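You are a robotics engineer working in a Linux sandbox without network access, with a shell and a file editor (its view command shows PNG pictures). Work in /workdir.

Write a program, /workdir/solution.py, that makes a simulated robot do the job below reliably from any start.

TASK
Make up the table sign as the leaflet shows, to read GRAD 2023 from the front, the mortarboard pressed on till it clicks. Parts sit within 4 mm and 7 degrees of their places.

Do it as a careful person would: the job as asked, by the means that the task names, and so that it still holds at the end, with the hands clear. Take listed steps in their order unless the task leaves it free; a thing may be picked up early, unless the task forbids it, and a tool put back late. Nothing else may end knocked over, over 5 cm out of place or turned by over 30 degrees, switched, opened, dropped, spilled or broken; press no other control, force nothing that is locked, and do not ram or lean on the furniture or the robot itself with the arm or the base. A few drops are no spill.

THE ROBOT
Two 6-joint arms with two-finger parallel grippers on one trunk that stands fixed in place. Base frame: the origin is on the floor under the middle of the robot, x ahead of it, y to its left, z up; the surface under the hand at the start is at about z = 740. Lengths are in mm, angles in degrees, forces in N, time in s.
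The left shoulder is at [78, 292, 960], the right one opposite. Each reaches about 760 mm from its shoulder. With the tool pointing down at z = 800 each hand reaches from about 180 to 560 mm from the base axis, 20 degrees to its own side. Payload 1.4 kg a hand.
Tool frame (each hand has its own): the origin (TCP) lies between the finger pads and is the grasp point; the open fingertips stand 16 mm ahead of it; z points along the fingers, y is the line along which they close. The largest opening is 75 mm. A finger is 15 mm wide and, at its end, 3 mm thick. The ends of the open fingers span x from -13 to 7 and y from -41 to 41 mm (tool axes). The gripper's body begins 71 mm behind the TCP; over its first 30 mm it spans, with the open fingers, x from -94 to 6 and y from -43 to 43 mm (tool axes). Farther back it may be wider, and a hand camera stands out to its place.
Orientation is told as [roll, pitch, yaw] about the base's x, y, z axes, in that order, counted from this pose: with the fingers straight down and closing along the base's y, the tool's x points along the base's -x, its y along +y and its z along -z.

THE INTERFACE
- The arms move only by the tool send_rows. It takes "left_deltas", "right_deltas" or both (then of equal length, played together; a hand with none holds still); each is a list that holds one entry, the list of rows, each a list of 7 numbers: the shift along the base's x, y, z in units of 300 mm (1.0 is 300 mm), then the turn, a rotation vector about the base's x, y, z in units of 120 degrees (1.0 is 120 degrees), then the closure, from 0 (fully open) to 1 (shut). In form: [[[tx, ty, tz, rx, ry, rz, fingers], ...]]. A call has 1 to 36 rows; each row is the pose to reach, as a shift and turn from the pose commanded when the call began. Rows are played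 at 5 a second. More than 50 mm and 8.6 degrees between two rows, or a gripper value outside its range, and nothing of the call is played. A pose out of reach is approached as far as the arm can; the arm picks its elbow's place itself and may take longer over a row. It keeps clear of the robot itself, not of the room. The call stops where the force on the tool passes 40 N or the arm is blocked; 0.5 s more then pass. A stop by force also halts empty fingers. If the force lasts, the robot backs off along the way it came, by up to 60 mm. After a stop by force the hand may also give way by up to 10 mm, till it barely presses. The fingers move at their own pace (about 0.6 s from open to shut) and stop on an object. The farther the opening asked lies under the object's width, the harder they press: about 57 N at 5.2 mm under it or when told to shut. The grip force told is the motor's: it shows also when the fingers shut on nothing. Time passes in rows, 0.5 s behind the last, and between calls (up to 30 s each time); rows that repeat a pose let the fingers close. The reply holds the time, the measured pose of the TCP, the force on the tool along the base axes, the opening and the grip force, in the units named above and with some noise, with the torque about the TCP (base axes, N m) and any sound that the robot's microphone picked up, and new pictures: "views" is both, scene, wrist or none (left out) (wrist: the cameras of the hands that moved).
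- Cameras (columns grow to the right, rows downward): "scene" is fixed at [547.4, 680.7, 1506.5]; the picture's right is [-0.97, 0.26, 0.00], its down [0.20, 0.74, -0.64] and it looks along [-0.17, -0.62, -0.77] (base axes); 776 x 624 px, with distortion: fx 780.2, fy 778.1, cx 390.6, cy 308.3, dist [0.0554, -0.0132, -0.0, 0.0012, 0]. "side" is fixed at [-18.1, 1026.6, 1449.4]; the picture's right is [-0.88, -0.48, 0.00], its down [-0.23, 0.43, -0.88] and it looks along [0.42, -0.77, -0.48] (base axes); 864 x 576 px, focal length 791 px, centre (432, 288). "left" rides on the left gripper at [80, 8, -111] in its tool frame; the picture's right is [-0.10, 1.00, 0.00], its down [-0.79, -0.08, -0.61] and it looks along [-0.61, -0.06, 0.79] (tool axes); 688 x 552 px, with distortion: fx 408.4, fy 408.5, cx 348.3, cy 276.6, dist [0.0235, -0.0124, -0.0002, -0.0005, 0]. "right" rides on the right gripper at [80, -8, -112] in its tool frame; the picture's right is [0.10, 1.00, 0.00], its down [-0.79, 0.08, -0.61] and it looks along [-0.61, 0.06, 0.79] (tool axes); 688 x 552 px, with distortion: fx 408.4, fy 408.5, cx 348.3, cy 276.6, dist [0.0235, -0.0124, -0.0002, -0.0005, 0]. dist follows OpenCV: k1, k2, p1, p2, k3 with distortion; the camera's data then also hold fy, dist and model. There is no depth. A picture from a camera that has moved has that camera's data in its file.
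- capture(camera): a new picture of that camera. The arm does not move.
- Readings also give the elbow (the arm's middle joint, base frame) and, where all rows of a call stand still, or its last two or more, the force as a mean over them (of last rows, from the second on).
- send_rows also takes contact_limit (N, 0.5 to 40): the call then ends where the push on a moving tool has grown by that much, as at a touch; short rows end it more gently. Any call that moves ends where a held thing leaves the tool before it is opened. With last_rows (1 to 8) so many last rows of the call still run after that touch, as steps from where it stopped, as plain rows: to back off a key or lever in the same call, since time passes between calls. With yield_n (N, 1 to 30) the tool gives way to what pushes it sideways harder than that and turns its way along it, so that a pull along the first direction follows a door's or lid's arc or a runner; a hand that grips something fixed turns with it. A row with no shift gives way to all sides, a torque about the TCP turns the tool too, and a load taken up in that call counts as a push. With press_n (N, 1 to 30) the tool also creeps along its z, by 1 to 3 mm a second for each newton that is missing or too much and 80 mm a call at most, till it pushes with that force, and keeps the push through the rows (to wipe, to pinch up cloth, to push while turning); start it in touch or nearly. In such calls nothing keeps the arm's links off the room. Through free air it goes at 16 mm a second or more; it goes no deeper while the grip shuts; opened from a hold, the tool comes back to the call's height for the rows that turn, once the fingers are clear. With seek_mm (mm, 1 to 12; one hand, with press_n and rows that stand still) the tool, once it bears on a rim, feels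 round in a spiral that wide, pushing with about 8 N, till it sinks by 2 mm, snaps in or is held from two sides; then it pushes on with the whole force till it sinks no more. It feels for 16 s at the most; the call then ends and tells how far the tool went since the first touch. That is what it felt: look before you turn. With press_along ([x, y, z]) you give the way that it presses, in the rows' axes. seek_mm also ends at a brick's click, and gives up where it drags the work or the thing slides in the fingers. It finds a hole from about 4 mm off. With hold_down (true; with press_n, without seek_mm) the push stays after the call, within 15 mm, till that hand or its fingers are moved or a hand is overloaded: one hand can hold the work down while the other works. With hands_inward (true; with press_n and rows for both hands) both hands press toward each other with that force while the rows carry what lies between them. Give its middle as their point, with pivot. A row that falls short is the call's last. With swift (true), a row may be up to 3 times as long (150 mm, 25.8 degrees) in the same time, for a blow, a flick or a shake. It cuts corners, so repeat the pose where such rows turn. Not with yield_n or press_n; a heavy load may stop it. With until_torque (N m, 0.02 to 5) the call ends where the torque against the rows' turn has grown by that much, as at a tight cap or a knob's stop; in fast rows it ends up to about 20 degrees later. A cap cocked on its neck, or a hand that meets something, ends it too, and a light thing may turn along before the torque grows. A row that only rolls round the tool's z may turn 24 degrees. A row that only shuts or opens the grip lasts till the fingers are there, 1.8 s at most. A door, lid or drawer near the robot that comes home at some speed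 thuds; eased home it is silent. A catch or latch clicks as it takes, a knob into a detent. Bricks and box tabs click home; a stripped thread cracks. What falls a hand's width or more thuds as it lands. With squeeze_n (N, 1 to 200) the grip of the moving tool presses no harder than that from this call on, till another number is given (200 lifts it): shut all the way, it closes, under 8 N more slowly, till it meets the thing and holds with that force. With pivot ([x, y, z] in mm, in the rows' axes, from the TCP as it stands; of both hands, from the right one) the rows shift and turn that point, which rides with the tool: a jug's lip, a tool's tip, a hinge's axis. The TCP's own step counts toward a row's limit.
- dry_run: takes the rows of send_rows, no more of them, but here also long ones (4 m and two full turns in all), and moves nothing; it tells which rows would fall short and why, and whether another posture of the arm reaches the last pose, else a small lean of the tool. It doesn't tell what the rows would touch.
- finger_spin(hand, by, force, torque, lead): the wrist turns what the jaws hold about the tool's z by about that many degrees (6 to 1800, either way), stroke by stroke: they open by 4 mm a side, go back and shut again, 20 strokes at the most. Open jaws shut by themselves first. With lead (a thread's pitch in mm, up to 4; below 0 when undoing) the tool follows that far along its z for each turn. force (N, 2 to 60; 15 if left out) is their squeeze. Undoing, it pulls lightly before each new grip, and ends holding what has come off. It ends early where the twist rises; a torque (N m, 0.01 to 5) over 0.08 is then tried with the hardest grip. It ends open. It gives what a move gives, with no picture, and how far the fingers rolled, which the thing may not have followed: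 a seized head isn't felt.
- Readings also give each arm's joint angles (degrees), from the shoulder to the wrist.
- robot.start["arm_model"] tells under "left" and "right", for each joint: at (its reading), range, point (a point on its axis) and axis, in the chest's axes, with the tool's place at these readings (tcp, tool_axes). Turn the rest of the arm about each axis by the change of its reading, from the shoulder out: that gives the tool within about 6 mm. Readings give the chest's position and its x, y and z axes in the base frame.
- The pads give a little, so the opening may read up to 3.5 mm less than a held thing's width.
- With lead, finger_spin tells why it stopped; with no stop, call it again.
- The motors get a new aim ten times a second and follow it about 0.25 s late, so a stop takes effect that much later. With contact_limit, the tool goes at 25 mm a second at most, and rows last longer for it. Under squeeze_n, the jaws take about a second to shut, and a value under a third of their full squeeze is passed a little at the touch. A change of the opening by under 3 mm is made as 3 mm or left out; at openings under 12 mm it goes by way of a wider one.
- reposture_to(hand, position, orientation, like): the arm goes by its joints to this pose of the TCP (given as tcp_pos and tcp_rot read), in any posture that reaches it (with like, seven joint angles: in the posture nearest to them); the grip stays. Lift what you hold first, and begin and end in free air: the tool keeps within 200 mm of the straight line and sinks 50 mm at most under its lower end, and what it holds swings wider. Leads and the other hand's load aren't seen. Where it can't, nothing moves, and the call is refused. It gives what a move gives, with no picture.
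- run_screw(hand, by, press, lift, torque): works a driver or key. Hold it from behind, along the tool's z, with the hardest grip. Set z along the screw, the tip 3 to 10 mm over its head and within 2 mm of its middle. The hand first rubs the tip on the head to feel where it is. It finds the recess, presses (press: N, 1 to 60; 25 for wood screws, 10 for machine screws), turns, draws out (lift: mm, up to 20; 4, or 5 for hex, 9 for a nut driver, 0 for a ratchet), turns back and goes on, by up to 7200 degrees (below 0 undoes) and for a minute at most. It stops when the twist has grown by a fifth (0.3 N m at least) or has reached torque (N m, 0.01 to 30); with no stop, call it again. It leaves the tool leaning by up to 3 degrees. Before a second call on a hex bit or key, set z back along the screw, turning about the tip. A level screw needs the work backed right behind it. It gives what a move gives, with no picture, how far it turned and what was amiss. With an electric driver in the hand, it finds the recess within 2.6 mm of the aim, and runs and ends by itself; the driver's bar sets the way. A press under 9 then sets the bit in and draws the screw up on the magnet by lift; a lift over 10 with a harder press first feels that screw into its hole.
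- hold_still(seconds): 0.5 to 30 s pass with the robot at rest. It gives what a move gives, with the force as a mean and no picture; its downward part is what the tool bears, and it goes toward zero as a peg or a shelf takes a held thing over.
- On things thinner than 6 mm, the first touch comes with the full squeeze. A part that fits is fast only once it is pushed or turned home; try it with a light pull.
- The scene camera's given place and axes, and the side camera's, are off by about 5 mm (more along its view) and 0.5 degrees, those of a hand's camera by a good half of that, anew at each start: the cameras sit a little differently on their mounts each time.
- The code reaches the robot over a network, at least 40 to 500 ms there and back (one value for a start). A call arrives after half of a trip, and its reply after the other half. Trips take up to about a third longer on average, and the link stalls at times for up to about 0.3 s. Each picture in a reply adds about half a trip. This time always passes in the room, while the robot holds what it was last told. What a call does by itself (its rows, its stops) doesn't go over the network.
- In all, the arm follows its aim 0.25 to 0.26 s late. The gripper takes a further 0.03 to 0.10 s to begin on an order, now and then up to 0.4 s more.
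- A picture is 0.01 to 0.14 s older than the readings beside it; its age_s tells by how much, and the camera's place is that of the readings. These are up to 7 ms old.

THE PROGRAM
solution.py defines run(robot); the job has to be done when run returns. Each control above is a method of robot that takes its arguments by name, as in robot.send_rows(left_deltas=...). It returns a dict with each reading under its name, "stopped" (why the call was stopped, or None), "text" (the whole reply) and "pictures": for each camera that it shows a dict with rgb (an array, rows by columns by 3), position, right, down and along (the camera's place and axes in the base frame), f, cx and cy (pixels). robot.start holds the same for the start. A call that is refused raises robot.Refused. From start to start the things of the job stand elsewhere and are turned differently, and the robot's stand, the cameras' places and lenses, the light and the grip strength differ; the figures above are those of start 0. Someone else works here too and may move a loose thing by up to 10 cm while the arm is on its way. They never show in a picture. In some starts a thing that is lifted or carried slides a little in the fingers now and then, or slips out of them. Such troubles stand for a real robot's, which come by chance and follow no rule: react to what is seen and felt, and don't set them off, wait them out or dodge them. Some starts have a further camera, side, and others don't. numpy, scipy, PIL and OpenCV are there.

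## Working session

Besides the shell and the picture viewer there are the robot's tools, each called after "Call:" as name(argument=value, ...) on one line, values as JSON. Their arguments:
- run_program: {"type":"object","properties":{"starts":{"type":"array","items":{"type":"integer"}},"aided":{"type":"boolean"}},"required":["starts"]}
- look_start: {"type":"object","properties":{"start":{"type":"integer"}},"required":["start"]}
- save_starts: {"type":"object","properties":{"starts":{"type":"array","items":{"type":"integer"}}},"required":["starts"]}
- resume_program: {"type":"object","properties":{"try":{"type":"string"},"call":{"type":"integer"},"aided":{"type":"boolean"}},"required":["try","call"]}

Start 0 reads:
clock: 0.0
left_tcp_pos: [278.6, 186.8, 1033.5]
left_tcp_rot: [0.2, -0.4, 0.1]
left_force: [0.2, 0.5, 0.6]
left_wrist_torque: [0.01, 0.01, -0.02]
left_width: 74.9
left_gripper_force: 0.1
left_joint angles: [23.6, 3.9, 0.0, 88.3, 87.6, 90.4, 23.6]
left_elbow: [95.1, 285.0, 1223.0]
right_tcp_pos: [293.7, -413.1, 1013.3]
right_tcp_rot: [-0.6, 0.3, -0.1]
right_force: [0.6, 1.0, -0.6]
right_wrist_torque: [-0.02, -0.02, 0.0]
right_width: 74.9
right_gripper_force: 0.0
right_joint angles: [-21.9, 6.5, 0.0, 90.2, 83.4, 90.6, -21.7]
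right_elbow: [106.0, -318.0, 1222.0]
chest position: [-0.0, -0.1, 959.9]
chest axes: [[1.0, 0.0004, 0.0], [-0.0004, 1.0, 0.0], [0.0, 0.0, 1.0]]
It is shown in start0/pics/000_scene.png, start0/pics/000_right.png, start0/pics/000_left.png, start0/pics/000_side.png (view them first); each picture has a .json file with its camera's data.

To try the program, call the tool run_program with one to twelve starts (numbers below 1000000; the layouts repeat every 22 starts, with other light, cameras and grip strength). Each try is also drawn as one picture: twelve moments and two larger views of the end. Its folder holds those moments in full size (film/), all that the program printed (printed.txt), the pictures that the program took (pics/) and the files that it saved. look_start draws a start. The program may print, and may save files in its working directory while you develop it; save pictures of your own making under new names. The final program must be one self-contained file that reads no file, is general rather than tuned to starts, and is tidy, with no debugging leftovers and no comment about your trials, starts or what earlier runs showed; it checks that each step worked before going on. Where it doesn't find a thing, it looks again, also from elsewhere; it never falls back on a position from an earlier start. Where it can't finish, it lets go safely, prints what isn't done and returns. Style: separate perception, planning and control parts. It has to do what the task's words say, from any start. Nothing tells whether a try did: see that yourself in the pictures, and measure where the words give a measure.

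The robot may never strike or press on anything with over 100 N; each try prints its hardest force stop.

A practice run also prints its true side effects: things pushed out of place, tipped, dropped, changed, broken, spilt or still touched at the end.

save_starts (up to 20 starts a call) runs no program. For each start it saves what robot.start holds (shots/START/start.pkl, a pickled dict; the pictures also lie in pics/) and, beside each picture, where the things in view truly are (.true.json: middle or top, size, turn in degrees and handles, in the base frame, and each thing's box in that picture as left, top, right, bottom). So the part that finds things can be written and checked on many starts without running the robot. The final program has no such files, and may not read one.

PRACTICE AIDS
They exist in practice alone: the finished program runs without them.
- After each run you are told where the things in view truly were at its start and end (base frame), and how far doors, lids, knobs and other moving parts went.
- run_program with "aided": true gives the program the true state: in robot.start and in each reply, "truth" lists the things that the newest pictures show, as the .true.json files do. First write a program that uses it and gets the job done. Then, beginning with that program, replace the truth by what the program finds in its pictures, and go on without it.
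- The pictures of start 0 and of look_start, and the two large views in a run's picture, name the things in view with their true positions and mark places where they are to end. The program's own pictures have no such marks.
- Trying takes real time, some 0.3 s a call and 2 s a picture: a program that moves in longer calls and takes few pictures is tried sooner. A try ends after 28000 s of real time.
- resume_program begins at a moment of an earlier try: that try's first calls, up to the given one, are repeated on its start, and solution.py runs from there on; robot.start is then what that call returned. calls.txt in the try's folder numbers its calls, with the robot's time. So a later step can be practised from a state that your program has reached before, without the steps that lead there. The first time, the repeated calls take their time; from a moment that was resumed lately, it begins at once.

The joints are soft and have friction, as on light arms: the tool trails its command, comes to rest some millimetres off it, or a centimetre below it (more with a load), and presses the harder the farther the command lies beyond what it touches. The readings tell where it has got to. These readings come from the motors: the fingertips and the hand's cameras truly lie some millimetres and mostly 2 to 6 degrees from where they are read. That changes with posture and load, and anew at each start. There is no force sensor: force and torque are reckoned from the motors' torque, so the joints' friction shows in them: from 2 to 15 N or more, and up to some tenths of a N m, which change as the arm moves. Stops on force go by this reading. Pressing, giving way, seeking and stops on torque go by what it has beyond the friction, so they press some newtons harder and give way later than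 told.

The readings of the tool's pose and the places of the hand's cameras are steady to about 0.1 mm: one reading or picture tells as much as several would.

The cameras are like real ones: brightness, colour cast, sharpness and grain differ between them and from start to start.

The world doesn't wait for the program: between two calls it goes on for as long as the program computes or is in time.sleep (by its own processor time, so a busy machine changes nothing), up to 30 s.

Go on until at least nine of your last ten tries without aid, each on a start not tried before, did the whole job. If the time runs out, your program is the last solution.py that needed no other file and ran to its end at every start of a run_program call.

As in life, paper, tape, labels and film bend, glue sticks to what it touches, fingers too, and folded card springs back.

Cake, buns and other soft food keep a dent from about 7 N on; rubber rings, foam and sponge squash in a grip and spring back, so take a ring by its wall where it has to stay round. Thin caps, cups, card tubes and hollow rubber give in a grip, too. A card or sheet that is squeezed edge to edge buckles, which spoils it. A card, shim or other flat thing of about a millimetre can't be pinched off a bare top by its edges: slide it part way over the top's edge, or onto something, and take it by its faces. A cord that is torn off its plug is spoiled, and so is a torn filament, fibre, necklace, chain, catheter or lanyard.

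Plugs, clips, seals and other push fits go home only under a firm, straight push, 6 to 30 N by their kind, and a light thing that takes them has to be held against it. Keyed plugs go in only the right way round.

```bash
cd /workdir; ls -laR . | head -50; cat start0/pics/*.json | head -150; nproc; free -g; python3 -V; pip list 2>/dev/null
```

```text
.:
total 16
drwxr-xr-x  4 agent agent 4096 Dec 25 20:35 .
drwxr-xr-x 22 root  root  4096 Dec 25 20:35 ..
drwxr-xr-x  2 agent agent 4096 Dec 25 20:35 pics
drwxr-xr-x  3 agent agent 4096 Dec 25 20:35 start0

./pics:
total 8
drwxr-xr-x 2 agent agent 4096 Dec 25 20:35 .
drwxr-xr-x 4 agent agent 4096 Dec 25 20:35 ..

./start0:
total 12
drwxr-xr-x 3 agent agent 4096 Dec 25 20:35 .
drwxr-xr-x 4 agent agent 4096 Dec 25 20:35 ..
drwxr-xr-x 2 agent agent 4096 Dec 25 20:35 pics

./start0/pics:
total 2016
drwxr-xr-x 2 agent agent   4096 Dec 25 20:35 .
drwxr-xr-x 3 agent agent   4096 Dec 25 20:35 ..
-rw-r--r-- 1 agent agent    276 Jan  1  1970 000_left.json
-rw-r--r-- 1 agent agent 409629 Jan  1  1970 000_left.png
-rw-r--r-- 1 agent agent    277 Jan  1  1970 000_right.json
-rw-r--r-- 1 agent agent 405346 Jan  1  1970 000_right.png
-rw-r--r-- 1 agent agent    271 Jan  1  1970 000_scene.json
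-rw-r--r-- 1 agent agent 541373 Jan  1  1970 000_scene.png
-rw-r--r-- 1 agent agent    197 Jan  1  1970 000_side.json
-rw-r--r-- 1 agent agent 675097 Jan  1  1970 000_side.png
{"position": [198.2, 193.7, 1145.0], "right": [0.0968, 0.9953, 0.0036], "down": [0.7827, -0.0783, 0.6175], "along": [0.6149, -0.057, -0.7866], "f": 408.4, "cx": 348.3, "cy": 276.6, "fy": 408.5, "dist": [0.0235, -0.0124, -0.0002, -0.0005, 0], "model": "radial", "age_s": 0.034}{"position": [215.2, -419.4, 1124.4], "right": [-0.0942, 0.9955, -0.0105], "down": [0.7899, 0.0812, 0.6078], "along": [0.6059, 0.0489, -0.794], "f": 408.4, "cx": 348.3, "cy": 276.6, "fy": 408.5, "dist": [0.0235, -0.0124, -0.0002, -0.0005, 0], "model": "radial", "age_s": 0.043}{"position": [547.4, 680.7, 1506.5], "right": [-0.9652, 0.2616, 0.0], "down": [0.2004, 0.7393, -0.6429], "along": [-0.1682, -0.6205, -0.766], "f": 780.2, "cx": 390.6, "cy": 308.3, "fy": 778.1, "dist": [0.0554, -0.0132, -0.0, 0.0012, 0], "model": "radial", "age_s": 0.043}{"position": [-18.1, 1026.6, 1449.4], "right": [-0.8796, -0.4758, 0.0], "down": [-0.2302, 0.4255, -0.8752], "along": [0.4164, -0.7698, -0.4837], "f": 791.3, "cx": 432.0, "cy": 288.0, "age_s": 0.03}2
               total        used        free      shared  buff/cache   available
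Mem:               3           0           3           0           0           3
Swap:              0           0           0
Python 3.13.15
```

View /workdir/start0/pics/000_scene.png

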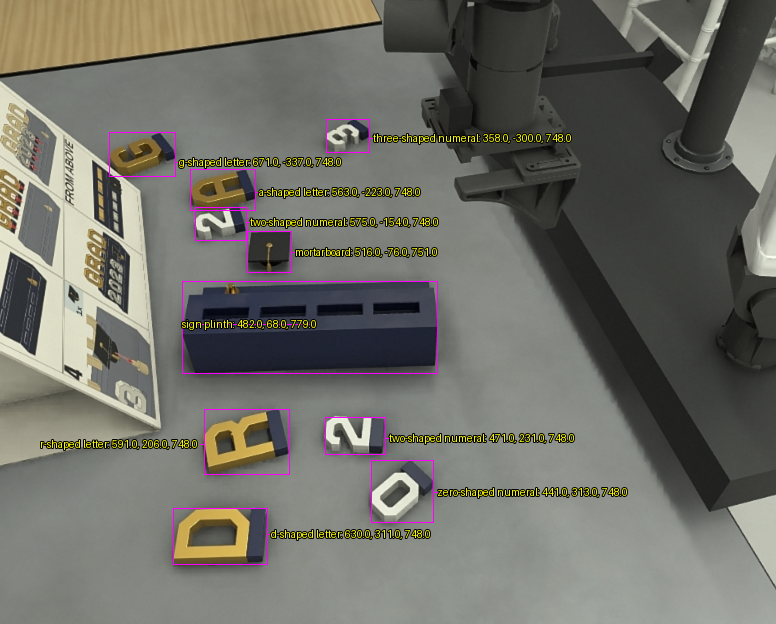

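View /workdir/start0/pics/000_right.png

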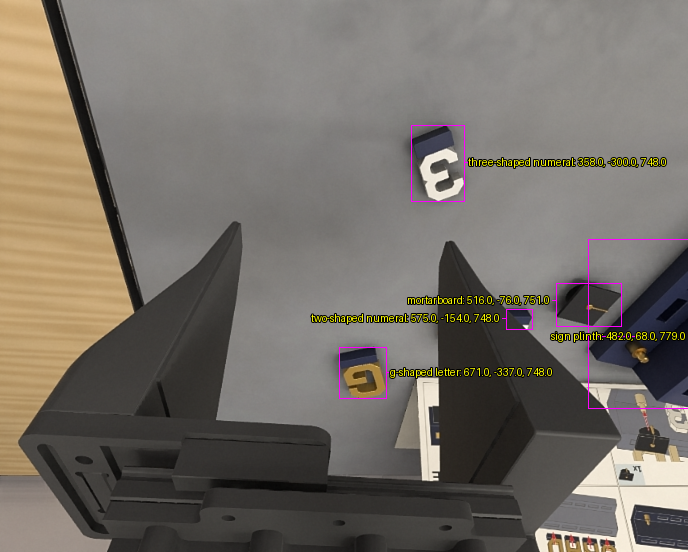

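View /workdir/start0/pics/000_left.png

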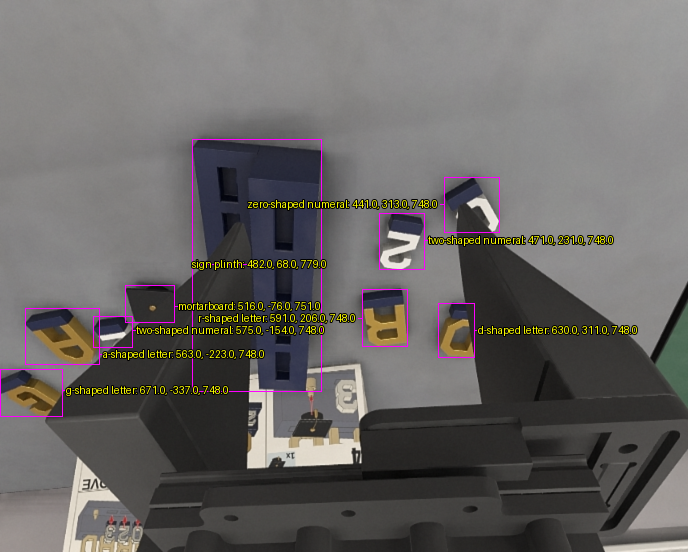

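View /workdir/start0/pics/000_side.png

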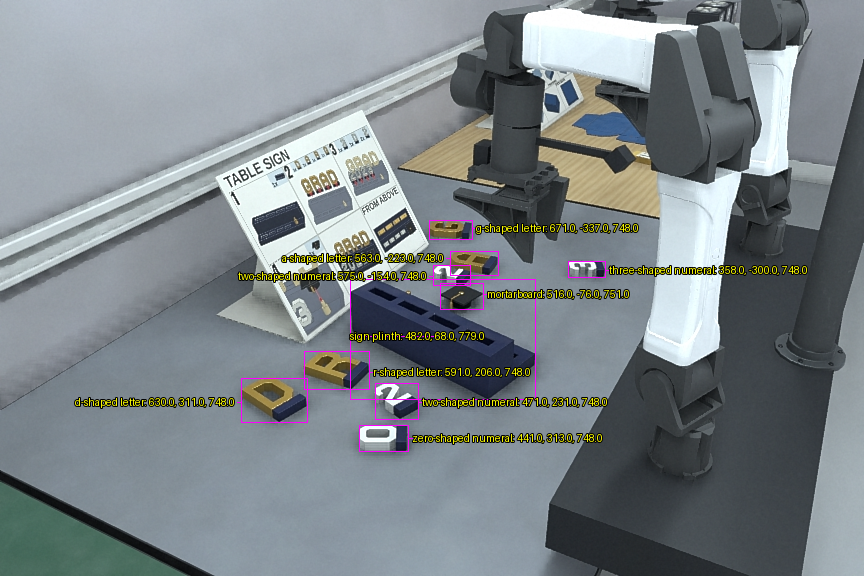

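Call:
save_starts(starts=[0,1,2,3,4,5,6,7,8,9,10,11,12,13,14,15,16,17,18,19])

```text
shots/0: start.pkl, pics/000_scene.true.json, pics/000_right.true.json, pics/000_left.true.json, pics/000_side.true.json
shots/1: start.pkl, pics/000_scene.true.json, pics/000_right.true.json, pics/000_left.true.json, pics/000_side.true.json
shots/2: start.pkl, pics/000_scene.true.json, pics/000_right.true.json, pics/000_left.true.json, pics/000_side.true.json
shots/3: start.pkl, pics/000_scene.true.json, pics/000_right.true.json, pics/000_left.true.json, pics/000_side.true.json
shots/4: start.pkl, pics/000_scene.true.json, pics/000_right.true.json, pics/000_left.true.json, pics/000_side.true.json
shots/5: start.pkl, pics/000_scene.true.json, pics/000_right.true.json, pics/000_left.true.json, pics/000_side.true.json
shots/6: start.pkl, pics/000_scene.true.json, pics/000_right.true.json, pics/000_left.true.json, pics/000_side.true.json
shots/7: start.pkl, pics/000_scene.true.json, pics/000_right.true.json, pics/000_left.true.json, pics/000_side.true.json
shots/8: start.pkl, pics/000_scene.true.json, pics/000_right.true.json, pics/000_left.true.json, pics/000_side.true.json
shots/9: start.pkl, pics/000_scene.true.json, pics/000_right.true.json, pics/000_left.true.json, pics/000_side.true.json
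shots/10: start.pkl, pics/000_scene.true.json, pics/000_right.true.json, pics/000_left.true.json, pics/000_side.true.json
shots/11: start.pkl, pics/000_scene.true.json, pics/000_right.true.json, pics/000_left.true.json, pics/000_side.true.json
shots/12: start.pkl, pics/000_scene.true.json, pics/000_right.true.json, pics/000_left.true.json, pics/000_side.true.json
shots/13: start.pkl, pics/000_scene.true.json, pics/000_right.true.json, pics/000_left.true.json, pics/000_side.true.json
shots/14: start.pkl, pics/000_scene.true.json, pics/000_right.true.json, pics/000_left.true.json, pics/000_side.true.json
shots/15: start.pkl, pics/000_scene.true.json, pics/000_right.true.json, pics/000_left.true.json, pics/000_side.true.json
shots/16: start.pkl, pics/000_scene.true.json, pics/000_right.true.json, pics/000_left.true.json, pics/000_side.true.json
shots/17: start.pkl, pics/000_scene.true.json, pics/000_right.true.json, pics/000_left.true.json, pics/000_side.true.json
shots/18: start.pkl, pics/000_scene.true.json, pics/000_right.true.json, pics/000_left.true.json, pics/000_side.true.json
shots/19: start.pkl, pics/000_scene.true.json, pics/000_right.true.json, pics/000_left.true.json, pics/000_side.true.json
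```

Call:
look_start(start=1)

```text
clock: 0.0
left_tcp_pos: [288.7, 167.6, 1022.4]
left_tcp_rot: [-0.6, -0.4, 0.0]
left_force: [1.1, -0.1, 0.8]
left_wrist_torque: [0.0, 0.02, -0.01]
left_width: 75.0
left_gripper_force: 0.1
left_joint angles: [25.7, 6.9, 0.0, 87.5, 85.0, 89.6, 25.7]
left_elbow: [106.9, 277.0, 1222.0]
right_tcp_pos: [273.8, -445.1, 981.1]
right_tcp_rot: [-0.7, 0.1, -0.2]
right_force: [0.6, 0.2, -0.4]
right_wrist_torque: [0.0, -0.01, 0.0]
right_width: 75.0
right_gripper_force: 0.1
right_joint angles: [-29.0, 4.9, 0.0, 99.2, 75.6, 90.7, -28.9]
right_elbow: [97.2, -321.0, 1222.9]
chest position: [0.1, 0.0, 960.1]
chest axes: [[1.0, 0.0, 0.0], [0.0, 1.0, 0.0], [0.0, 0.0, 1.0]]
pictures: runs/002_start1/pics/000_scene.png, runs/002_start1/pics/000_right.png, runs/002_start1/pics/000_left.png, runs/002_start1/pics/000_side.png
```

Call:
save_starts(starts=[20,21,22,23,24,25,26,27,28,29,30,31,32,33,34,35,36,37,38,39])

```text
shots/20: start.pkl, pics/000_scene.true.json, pics/000_right.true.json, pics/000_left.true.json, pics/000_side.true.json
shots/21: start.pkl, pics/000_scene.true.json, pics/000_right.true.json, pics/000_left.true.json, pics/000_side.true.json
shots/22: start.pkl, pics/000_scene.true.json, pics/000_right.true.json, pics/000_left.true.json, pics/000_side.true.json
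shots/23: start.pkl, pics/000_scene.true.json, pics/000_right.true.json, pics/000_left.true.json, pics/000_side.true.json
shots/24: start.pkl, pics/000_scene.true.json, pics/000_right.true.json, pics/000_left.true.json, pics/000_side.true.json
shots/25: start.pkl, pics/000_scene.true.json, pics/000_right.true.json, pics/000_left.true.json, pics/000_side.true.json
shots/26: start.pkl, pics/000_scene.true.json, pics/000_right.true.json, pics/000_left.true.json, pics/000_side.true.json
shots/27: start.pkl, pics/000_scene.true.json, pics/000_right.true.json, pics/000_left.true.json, pics/000_side.true.json
shots/28: start.pkl, pics/000_scene.true.json, pics/000_right.true.json, pics/000_left.true.json, pics/000_side.true.json
shots/29: start.pkl, pics/000_scene.true.json, pics/000_right.true.json, pics/000_left.true.json, pics/000_side.true.json
shots/30: start.pkl, pics/000_scene.true.json, pics/000_right.true.json, pics/000_left.true.json, pics/000_side.true.json
shots/31: start.pkl, pics/000_scene.true.json, pics/000_right.true.json, pics/000_left.true.json, pics/000_side.true.json
shots/32: start.pkl, pics/000_scene.true.json, pics/000_right.true.json, pics/000_left.true.json, pics/000_side.true.json
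shots/33: start.pkl, pics/000_scene.true.json, pics/000_right.true.json, pics/000_left.true.json, pics/000_side.true.json
shots/34: start.pkl, pics/000_scene.true.json, pics/000_right.true.json, pics/000_left.true.json, pics/000_side.true.json
shots/35: start.pkl, pics/000_scene.true.json, pics/000_right.true.json, pics/000_left.true.json, pics/000_side.true.json
shots/36: start.pkl, pics/000_scene.true.json, pics/000_right.true.json, pics/000_left.true.json, pics/000_side.true.json
shots/37: start.pkl, pics/000_scene.true.json, pics/000_right.true.json, pics/000_left.true.json, pics/000_side.true.json
shots/38: start.pkl, pics/000_scene.true.json, pics/000_right.true.json, pics/000_left.true.json, pics/000_side.true.json
shots/39: start.pkl, pics/000_scene.true.json, pics/000_right.true.json, pics/000_left.true.json, pics/000_side.true.json
```

```bash
cd /workdir; ls shots/0 shots/0/pics; cat shots/0/pics/000_scene.true.json; echo; python3 -c "
import pickle
s=pickle.load(open('shots/0/start.pkl','rb'))
for k,v in s.items():
    if k=='pictures':
        for c,p in v.items(): print(c,{a:(b if a!='rgb' else b.shape) for a,b in p.items()})
    else: print(k,repr(v))
"; python3 -c "
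import numpy, scipy, cv2, PIL
print(numpy.__version__, scipy.__version__, cv2.__version__, PIL.__version__)"; ls /usr/local/lib/python3.13/site-packages; which gcc g++
```

```text
shots/0:
pics
start.pkl

shots/0/pics:
000_left.json
000_left.png
000_left.true.json
000_right.json
000_right.png
000_right.true.json
000_scene.json
000_scene.png
000_scene.true.json
000_side.json
000_side.png
000_side.true.json
{"time_s": 0.0, "things": [{"name": "sign plinth", "centre": [482.0, 68.0, 779.0], "size": [290.0, 120.0, 78.0], "yaw": -13.0, "tilt": 0, "foot_top_z": [740.0, 818.0], "box": [182, 281, 437, 373]}, {"name": "g-shaped letter", "centre": [671.0, -337.0, 748.0], "size": [52.0, 16.0, 87.0], "yaw": -71.0, "tilt": 90, "foot_top_z": [740.0, 756.0], "box": [109, 132, 175, 176]}, {"name": "r-shaped letter", "centre": [591.0, 206.0, 748.0], "size": [52.0, 16.0, 87.0], "yaw": -89.0, "tilt": 90, "foot_top_z": [740.0, 756.0], "box": [204, 409, 289, 474]}, {"name": "a-shaped letter", "centre": [563.0, -223.0, 748.0], "size": [52.0, 16.0, 87.0], "yaw": -84.0, "tilt": 90, "foot_top_z": [740.0, 756.0], "box": [190, 169, 255, 210]}, {"name": "d-shaped letter", "centre": [630.0, 311.0, 748.0], "size": [52.0, 16.0, 87.0], "yaw": -104.0, "tilt": 90, "foot_top_z": [740.0, 756.0], "box": [173, 508, 267, 564]}, {"name": "two-shaped numeral", "centre": [575.0, -154.0, 748.0], "size": [36.0, 16.0, 65.0], "yaw": -87.0, "tilt": 90, "foot_top_z": [740.0, 756.0], "box": [195, 207, 246, 240]}, {"name": "zero-shaped numeral", "centre": [441.0, 313.0, 748.0], "size": [36.0, 16.0, 65.0], "yaw": -62.0, "tilt": 90, "foot_top_z": [740.0, 756.0], "box": [371, 460, 433, 522]}, {"name": "two-shaped numeral", "centre": [471.0, 231.0, 748.0], "size": [36.0, 16.0, 65.0], "yaw": -109.0, "tilt": 90, "foot_top_z":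 [740.0, 756.0], "box": [325, 417, 385, 454]}, {"name": "three-shaped numeral", "centre": [358.0, -300.0, 748.0], "size": [36.0, 16.0, 65.0], "yaw": -63.0, "tilt": 90, "foot_top_z": [740.0, 756.0], "box": [326, 119, 369, 152]}, {"name": "mortarboard", "centre": [516.0, -76.0, 751.0], "size": [54.0, 58.0, 22.0], "yaw": 167.0, "tilt": 0, "foot_top_z": [740.0, 762.0], "box": [247, 231, 291, 272]}]}
stopped None
text 'clock: 0.0\nleft_tcp_pos: [278.6, 186.8, 1033.5]\nleft_tcp_rot: [0.2, -0.4, 0.1]\nleft_force: [0.2, 0.5, 0.6]\nleft_wrist_torque: [0.01, 0.01, -0.02]\nleft_width: 74.9\nleft_gripper_force: 0.1\nleft_joint angles: [23.6, 3.9, 0.0, 88.3, 87.6, 90.4, 23.6]\nleft_elbow: [95.1, 285.0, 1223.0]\nright_tcp_pos: [293.7, -413.1, 1013.3]\nright_tcp_rot: [-0.6, 0.3, -0.1]\nright_force: [0.6, 1.0, -0.6]\nright_wrist_torque: [-0.02, -0.02, 0.0]\nright_width: 74.9\nright_gripper_force: 0.0\nright_joint angles: [-21.9, 6.5, 0.0, 90.2, 83.4, 90.6, -21.7]\nright_elbow: [106.0, -318.0, 1222.0]\nchest position: [-0.0, -0.1, 959.9]\nchest axes: [[1.0, 0.0004, 0.0], [-0.0004, 1.0, 0.0], [0.0, 0.0, 1.0]]'
clock 0.0
left_tcp_pos [278.6, 186.8, 1033.5]
left_tcp_rot [0.2, -0.4, 0.1]
left_force [0.2, 0.5, 0.6]
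left_wrist_torque [0.01, 0.01, -0.02]
left_width 74.9
left_gripper_force 0.1
left_joint angles [23.6, 3.9, 0.0, 88.3, 87.6, 90.4, 23.6]
left_elbow [95.1, 285.0, 1223.0]
right_tcp_pos [293.7, -413.1, 1013.3]
right_tcp_rot [-0.6, 0.3, -0.1]
right_force [0.6, 1.0, -0.6]
right_wrist_torque [-0.02, -0.02, 0.0]
right_width 74.9
right_gripper_force 0.0
right_joint angles [-21.9, 6.5, 0.0, 90.2, 83.4, 90.6, -21.7]
right_elbow [106.0, -318.0, 1222.0]
chest position [-0.0, -0.1, 959.9]
chest axes [[1.0, 0.0004, 0.0], [-0.0004, 1.0, 0.0], [0.0, 0.0, 1.0]]
scene {'position': array([ 547.4,  680.7, 1506.5]), 'right': array([-0.9652,  0.2616,  0.    ]), 'down': array([ 0.2004,  0.7393, -0.6429]), 'along': array([-0.1682, -0.6205, -0.766 ]), 'f': 780.2, 'cx': 390.6, 'cy': 308.3, 'fy': 778.1, 'dist': array([ 0.0554, -0.0132, -0.    ,  0.0012,  0.    ]), 'model': 'radial', 'age_s': 0.043, 'rgb': (624, 776, 3)}
right {'position': array([ 215.2, -419.4, 1124.4]), 'right': array([-0.0942,  0.9955, -0.0105]), 'down': array([0.7899, 0.0812, 0.6078]), 'along': array([ 0.6059,  0.0489, -0.794 ]), 'f': 408.4, 'cx': 348.3, 'cy': 276.6, 'fy': 408.5, 'dist': array([ 0.0235, -0.0124, -0.0002, -0.0005,  0.    ]), 'model': 'radial', 'age_s': 0.043, 'rgb': (552, 688, 3)}
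left {'position': array([ 198.2,  193.7, 1145. ]), 'right': array([0.0968, 0.9953, 0.0036]), 'down': array([ 0.7827, -0.0783,  0.6175]), 'along': array([ 0.6149, -0.057 , -0.7866]), 'f': 408.4, 'cx': 348.3, 'cy': 276.6, 'fy': 408.5, 'dist': array([ 0.0235, -0.0124, -0.0002, -0.0005,  0.    ]), 'model': 'radial', 'age_s': 0.034, 'rgb': (552, 688, 3)}
side {'position': array([ -18.1, 1026.6, 1449.4]), 'right': array([-0.8796, -0.4758,  0.    ]), 'down': array([-0.2302,  0.4255, -0.8752]), 'along': array([ 0.4164, -0.7698, -0.4837]), 'f': 791.3, 'cx': 432.0, 'cy': 288.0, 'age_s': 0.03, 'rgb': (576, 864, 3)}
arm_model {'left': {'at': [23.55, 3.88, 0.0, 88.29, 87.56, 90.37, 23.61], 'range': [[-148.0, 173.0], [-88.0, 118.0], [0.0, 0.0], [2.0, 175.0], [-88.0, 88.0], [2.0, 178.0], [-118.0, 118.0]], 'point': [[60.0, 300.0, -40.9], [78.3, 292.0, 0.0], [78.3, 292.0, 0.0], [94.7, 284.9, 263.4], [321.2, 186.1, 314.1], [357.7, 170.2, 240.3], [321.8, 186.1, 204.8]], 'axis': [[0.0, 0.0, -1.0], [0.3996, 0.9167, 0.0], [0.0, 0.0, 0.0], [0.3996, 0.9167, 0.0], [0.3996, 0.9167, 0.0], [0.9167, -0.3996, 0.0047], [-0.0069, -0.004, 1.0]], 'slides': [False, False, False, False, False, False, False], 'tcp': [278.7, 186.6, 73.5], 'tool_axes': [[-1.0, -0.001, -0.0069], [-0.0011, 1.0, 0.004], [0.0069, 0.004, -1.0]]}, 'right': {'at': [-21.88, 6.47, 0.0, 90.22, 83.35, 90.62, -21.73], 'range': [[-148.0, 173.0], [-88.0, 118.0], [0.0, 0.0], [2.0, 175.0], [-88.0, 88.0], [2.0, 178.0], [-118.0, 118.0]], 'point': [[60.0, -300.0, -40.9], [78.6, -307.4, 0.0], [78.6, -307.4, 0.0], [106.2, -318.5, 262.3], [338.5, -411.8, 293.3], [375.1, -426.5, 219.3], [338.3, -412.1, 184.0]], 'axis': [[0.0, 0.0, 1.0], [0.3726, 0.928, 0.0], [0.0, 0.0, 0.0], [0.3726, 0.928, 0.0], [0.3726, 0.928, 0.0], [-0.928, 0.3726, 0.0009], [-0.0048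, -0.0097, -0.9999]], 'slides': [False, False, False, False, False, False, False], 'tcp': [293.6, -413.3, 53.3], 'tool_axes': [[-1.0, 0.0026, 0.0048], [0.0025, 1.0, -0.0097], [-0.0048, -0.0097, -0.9999]]}}
which: no gcc in (/usr/local/sbin:/usr/local/bin:/usr/sbin:/usr/bin:/sbin:/bin)
which: no g++ in (/usr/local/sbin:/usr/local/bin:/usr/sbin:/usr/bin:/sbin:/bin)
```

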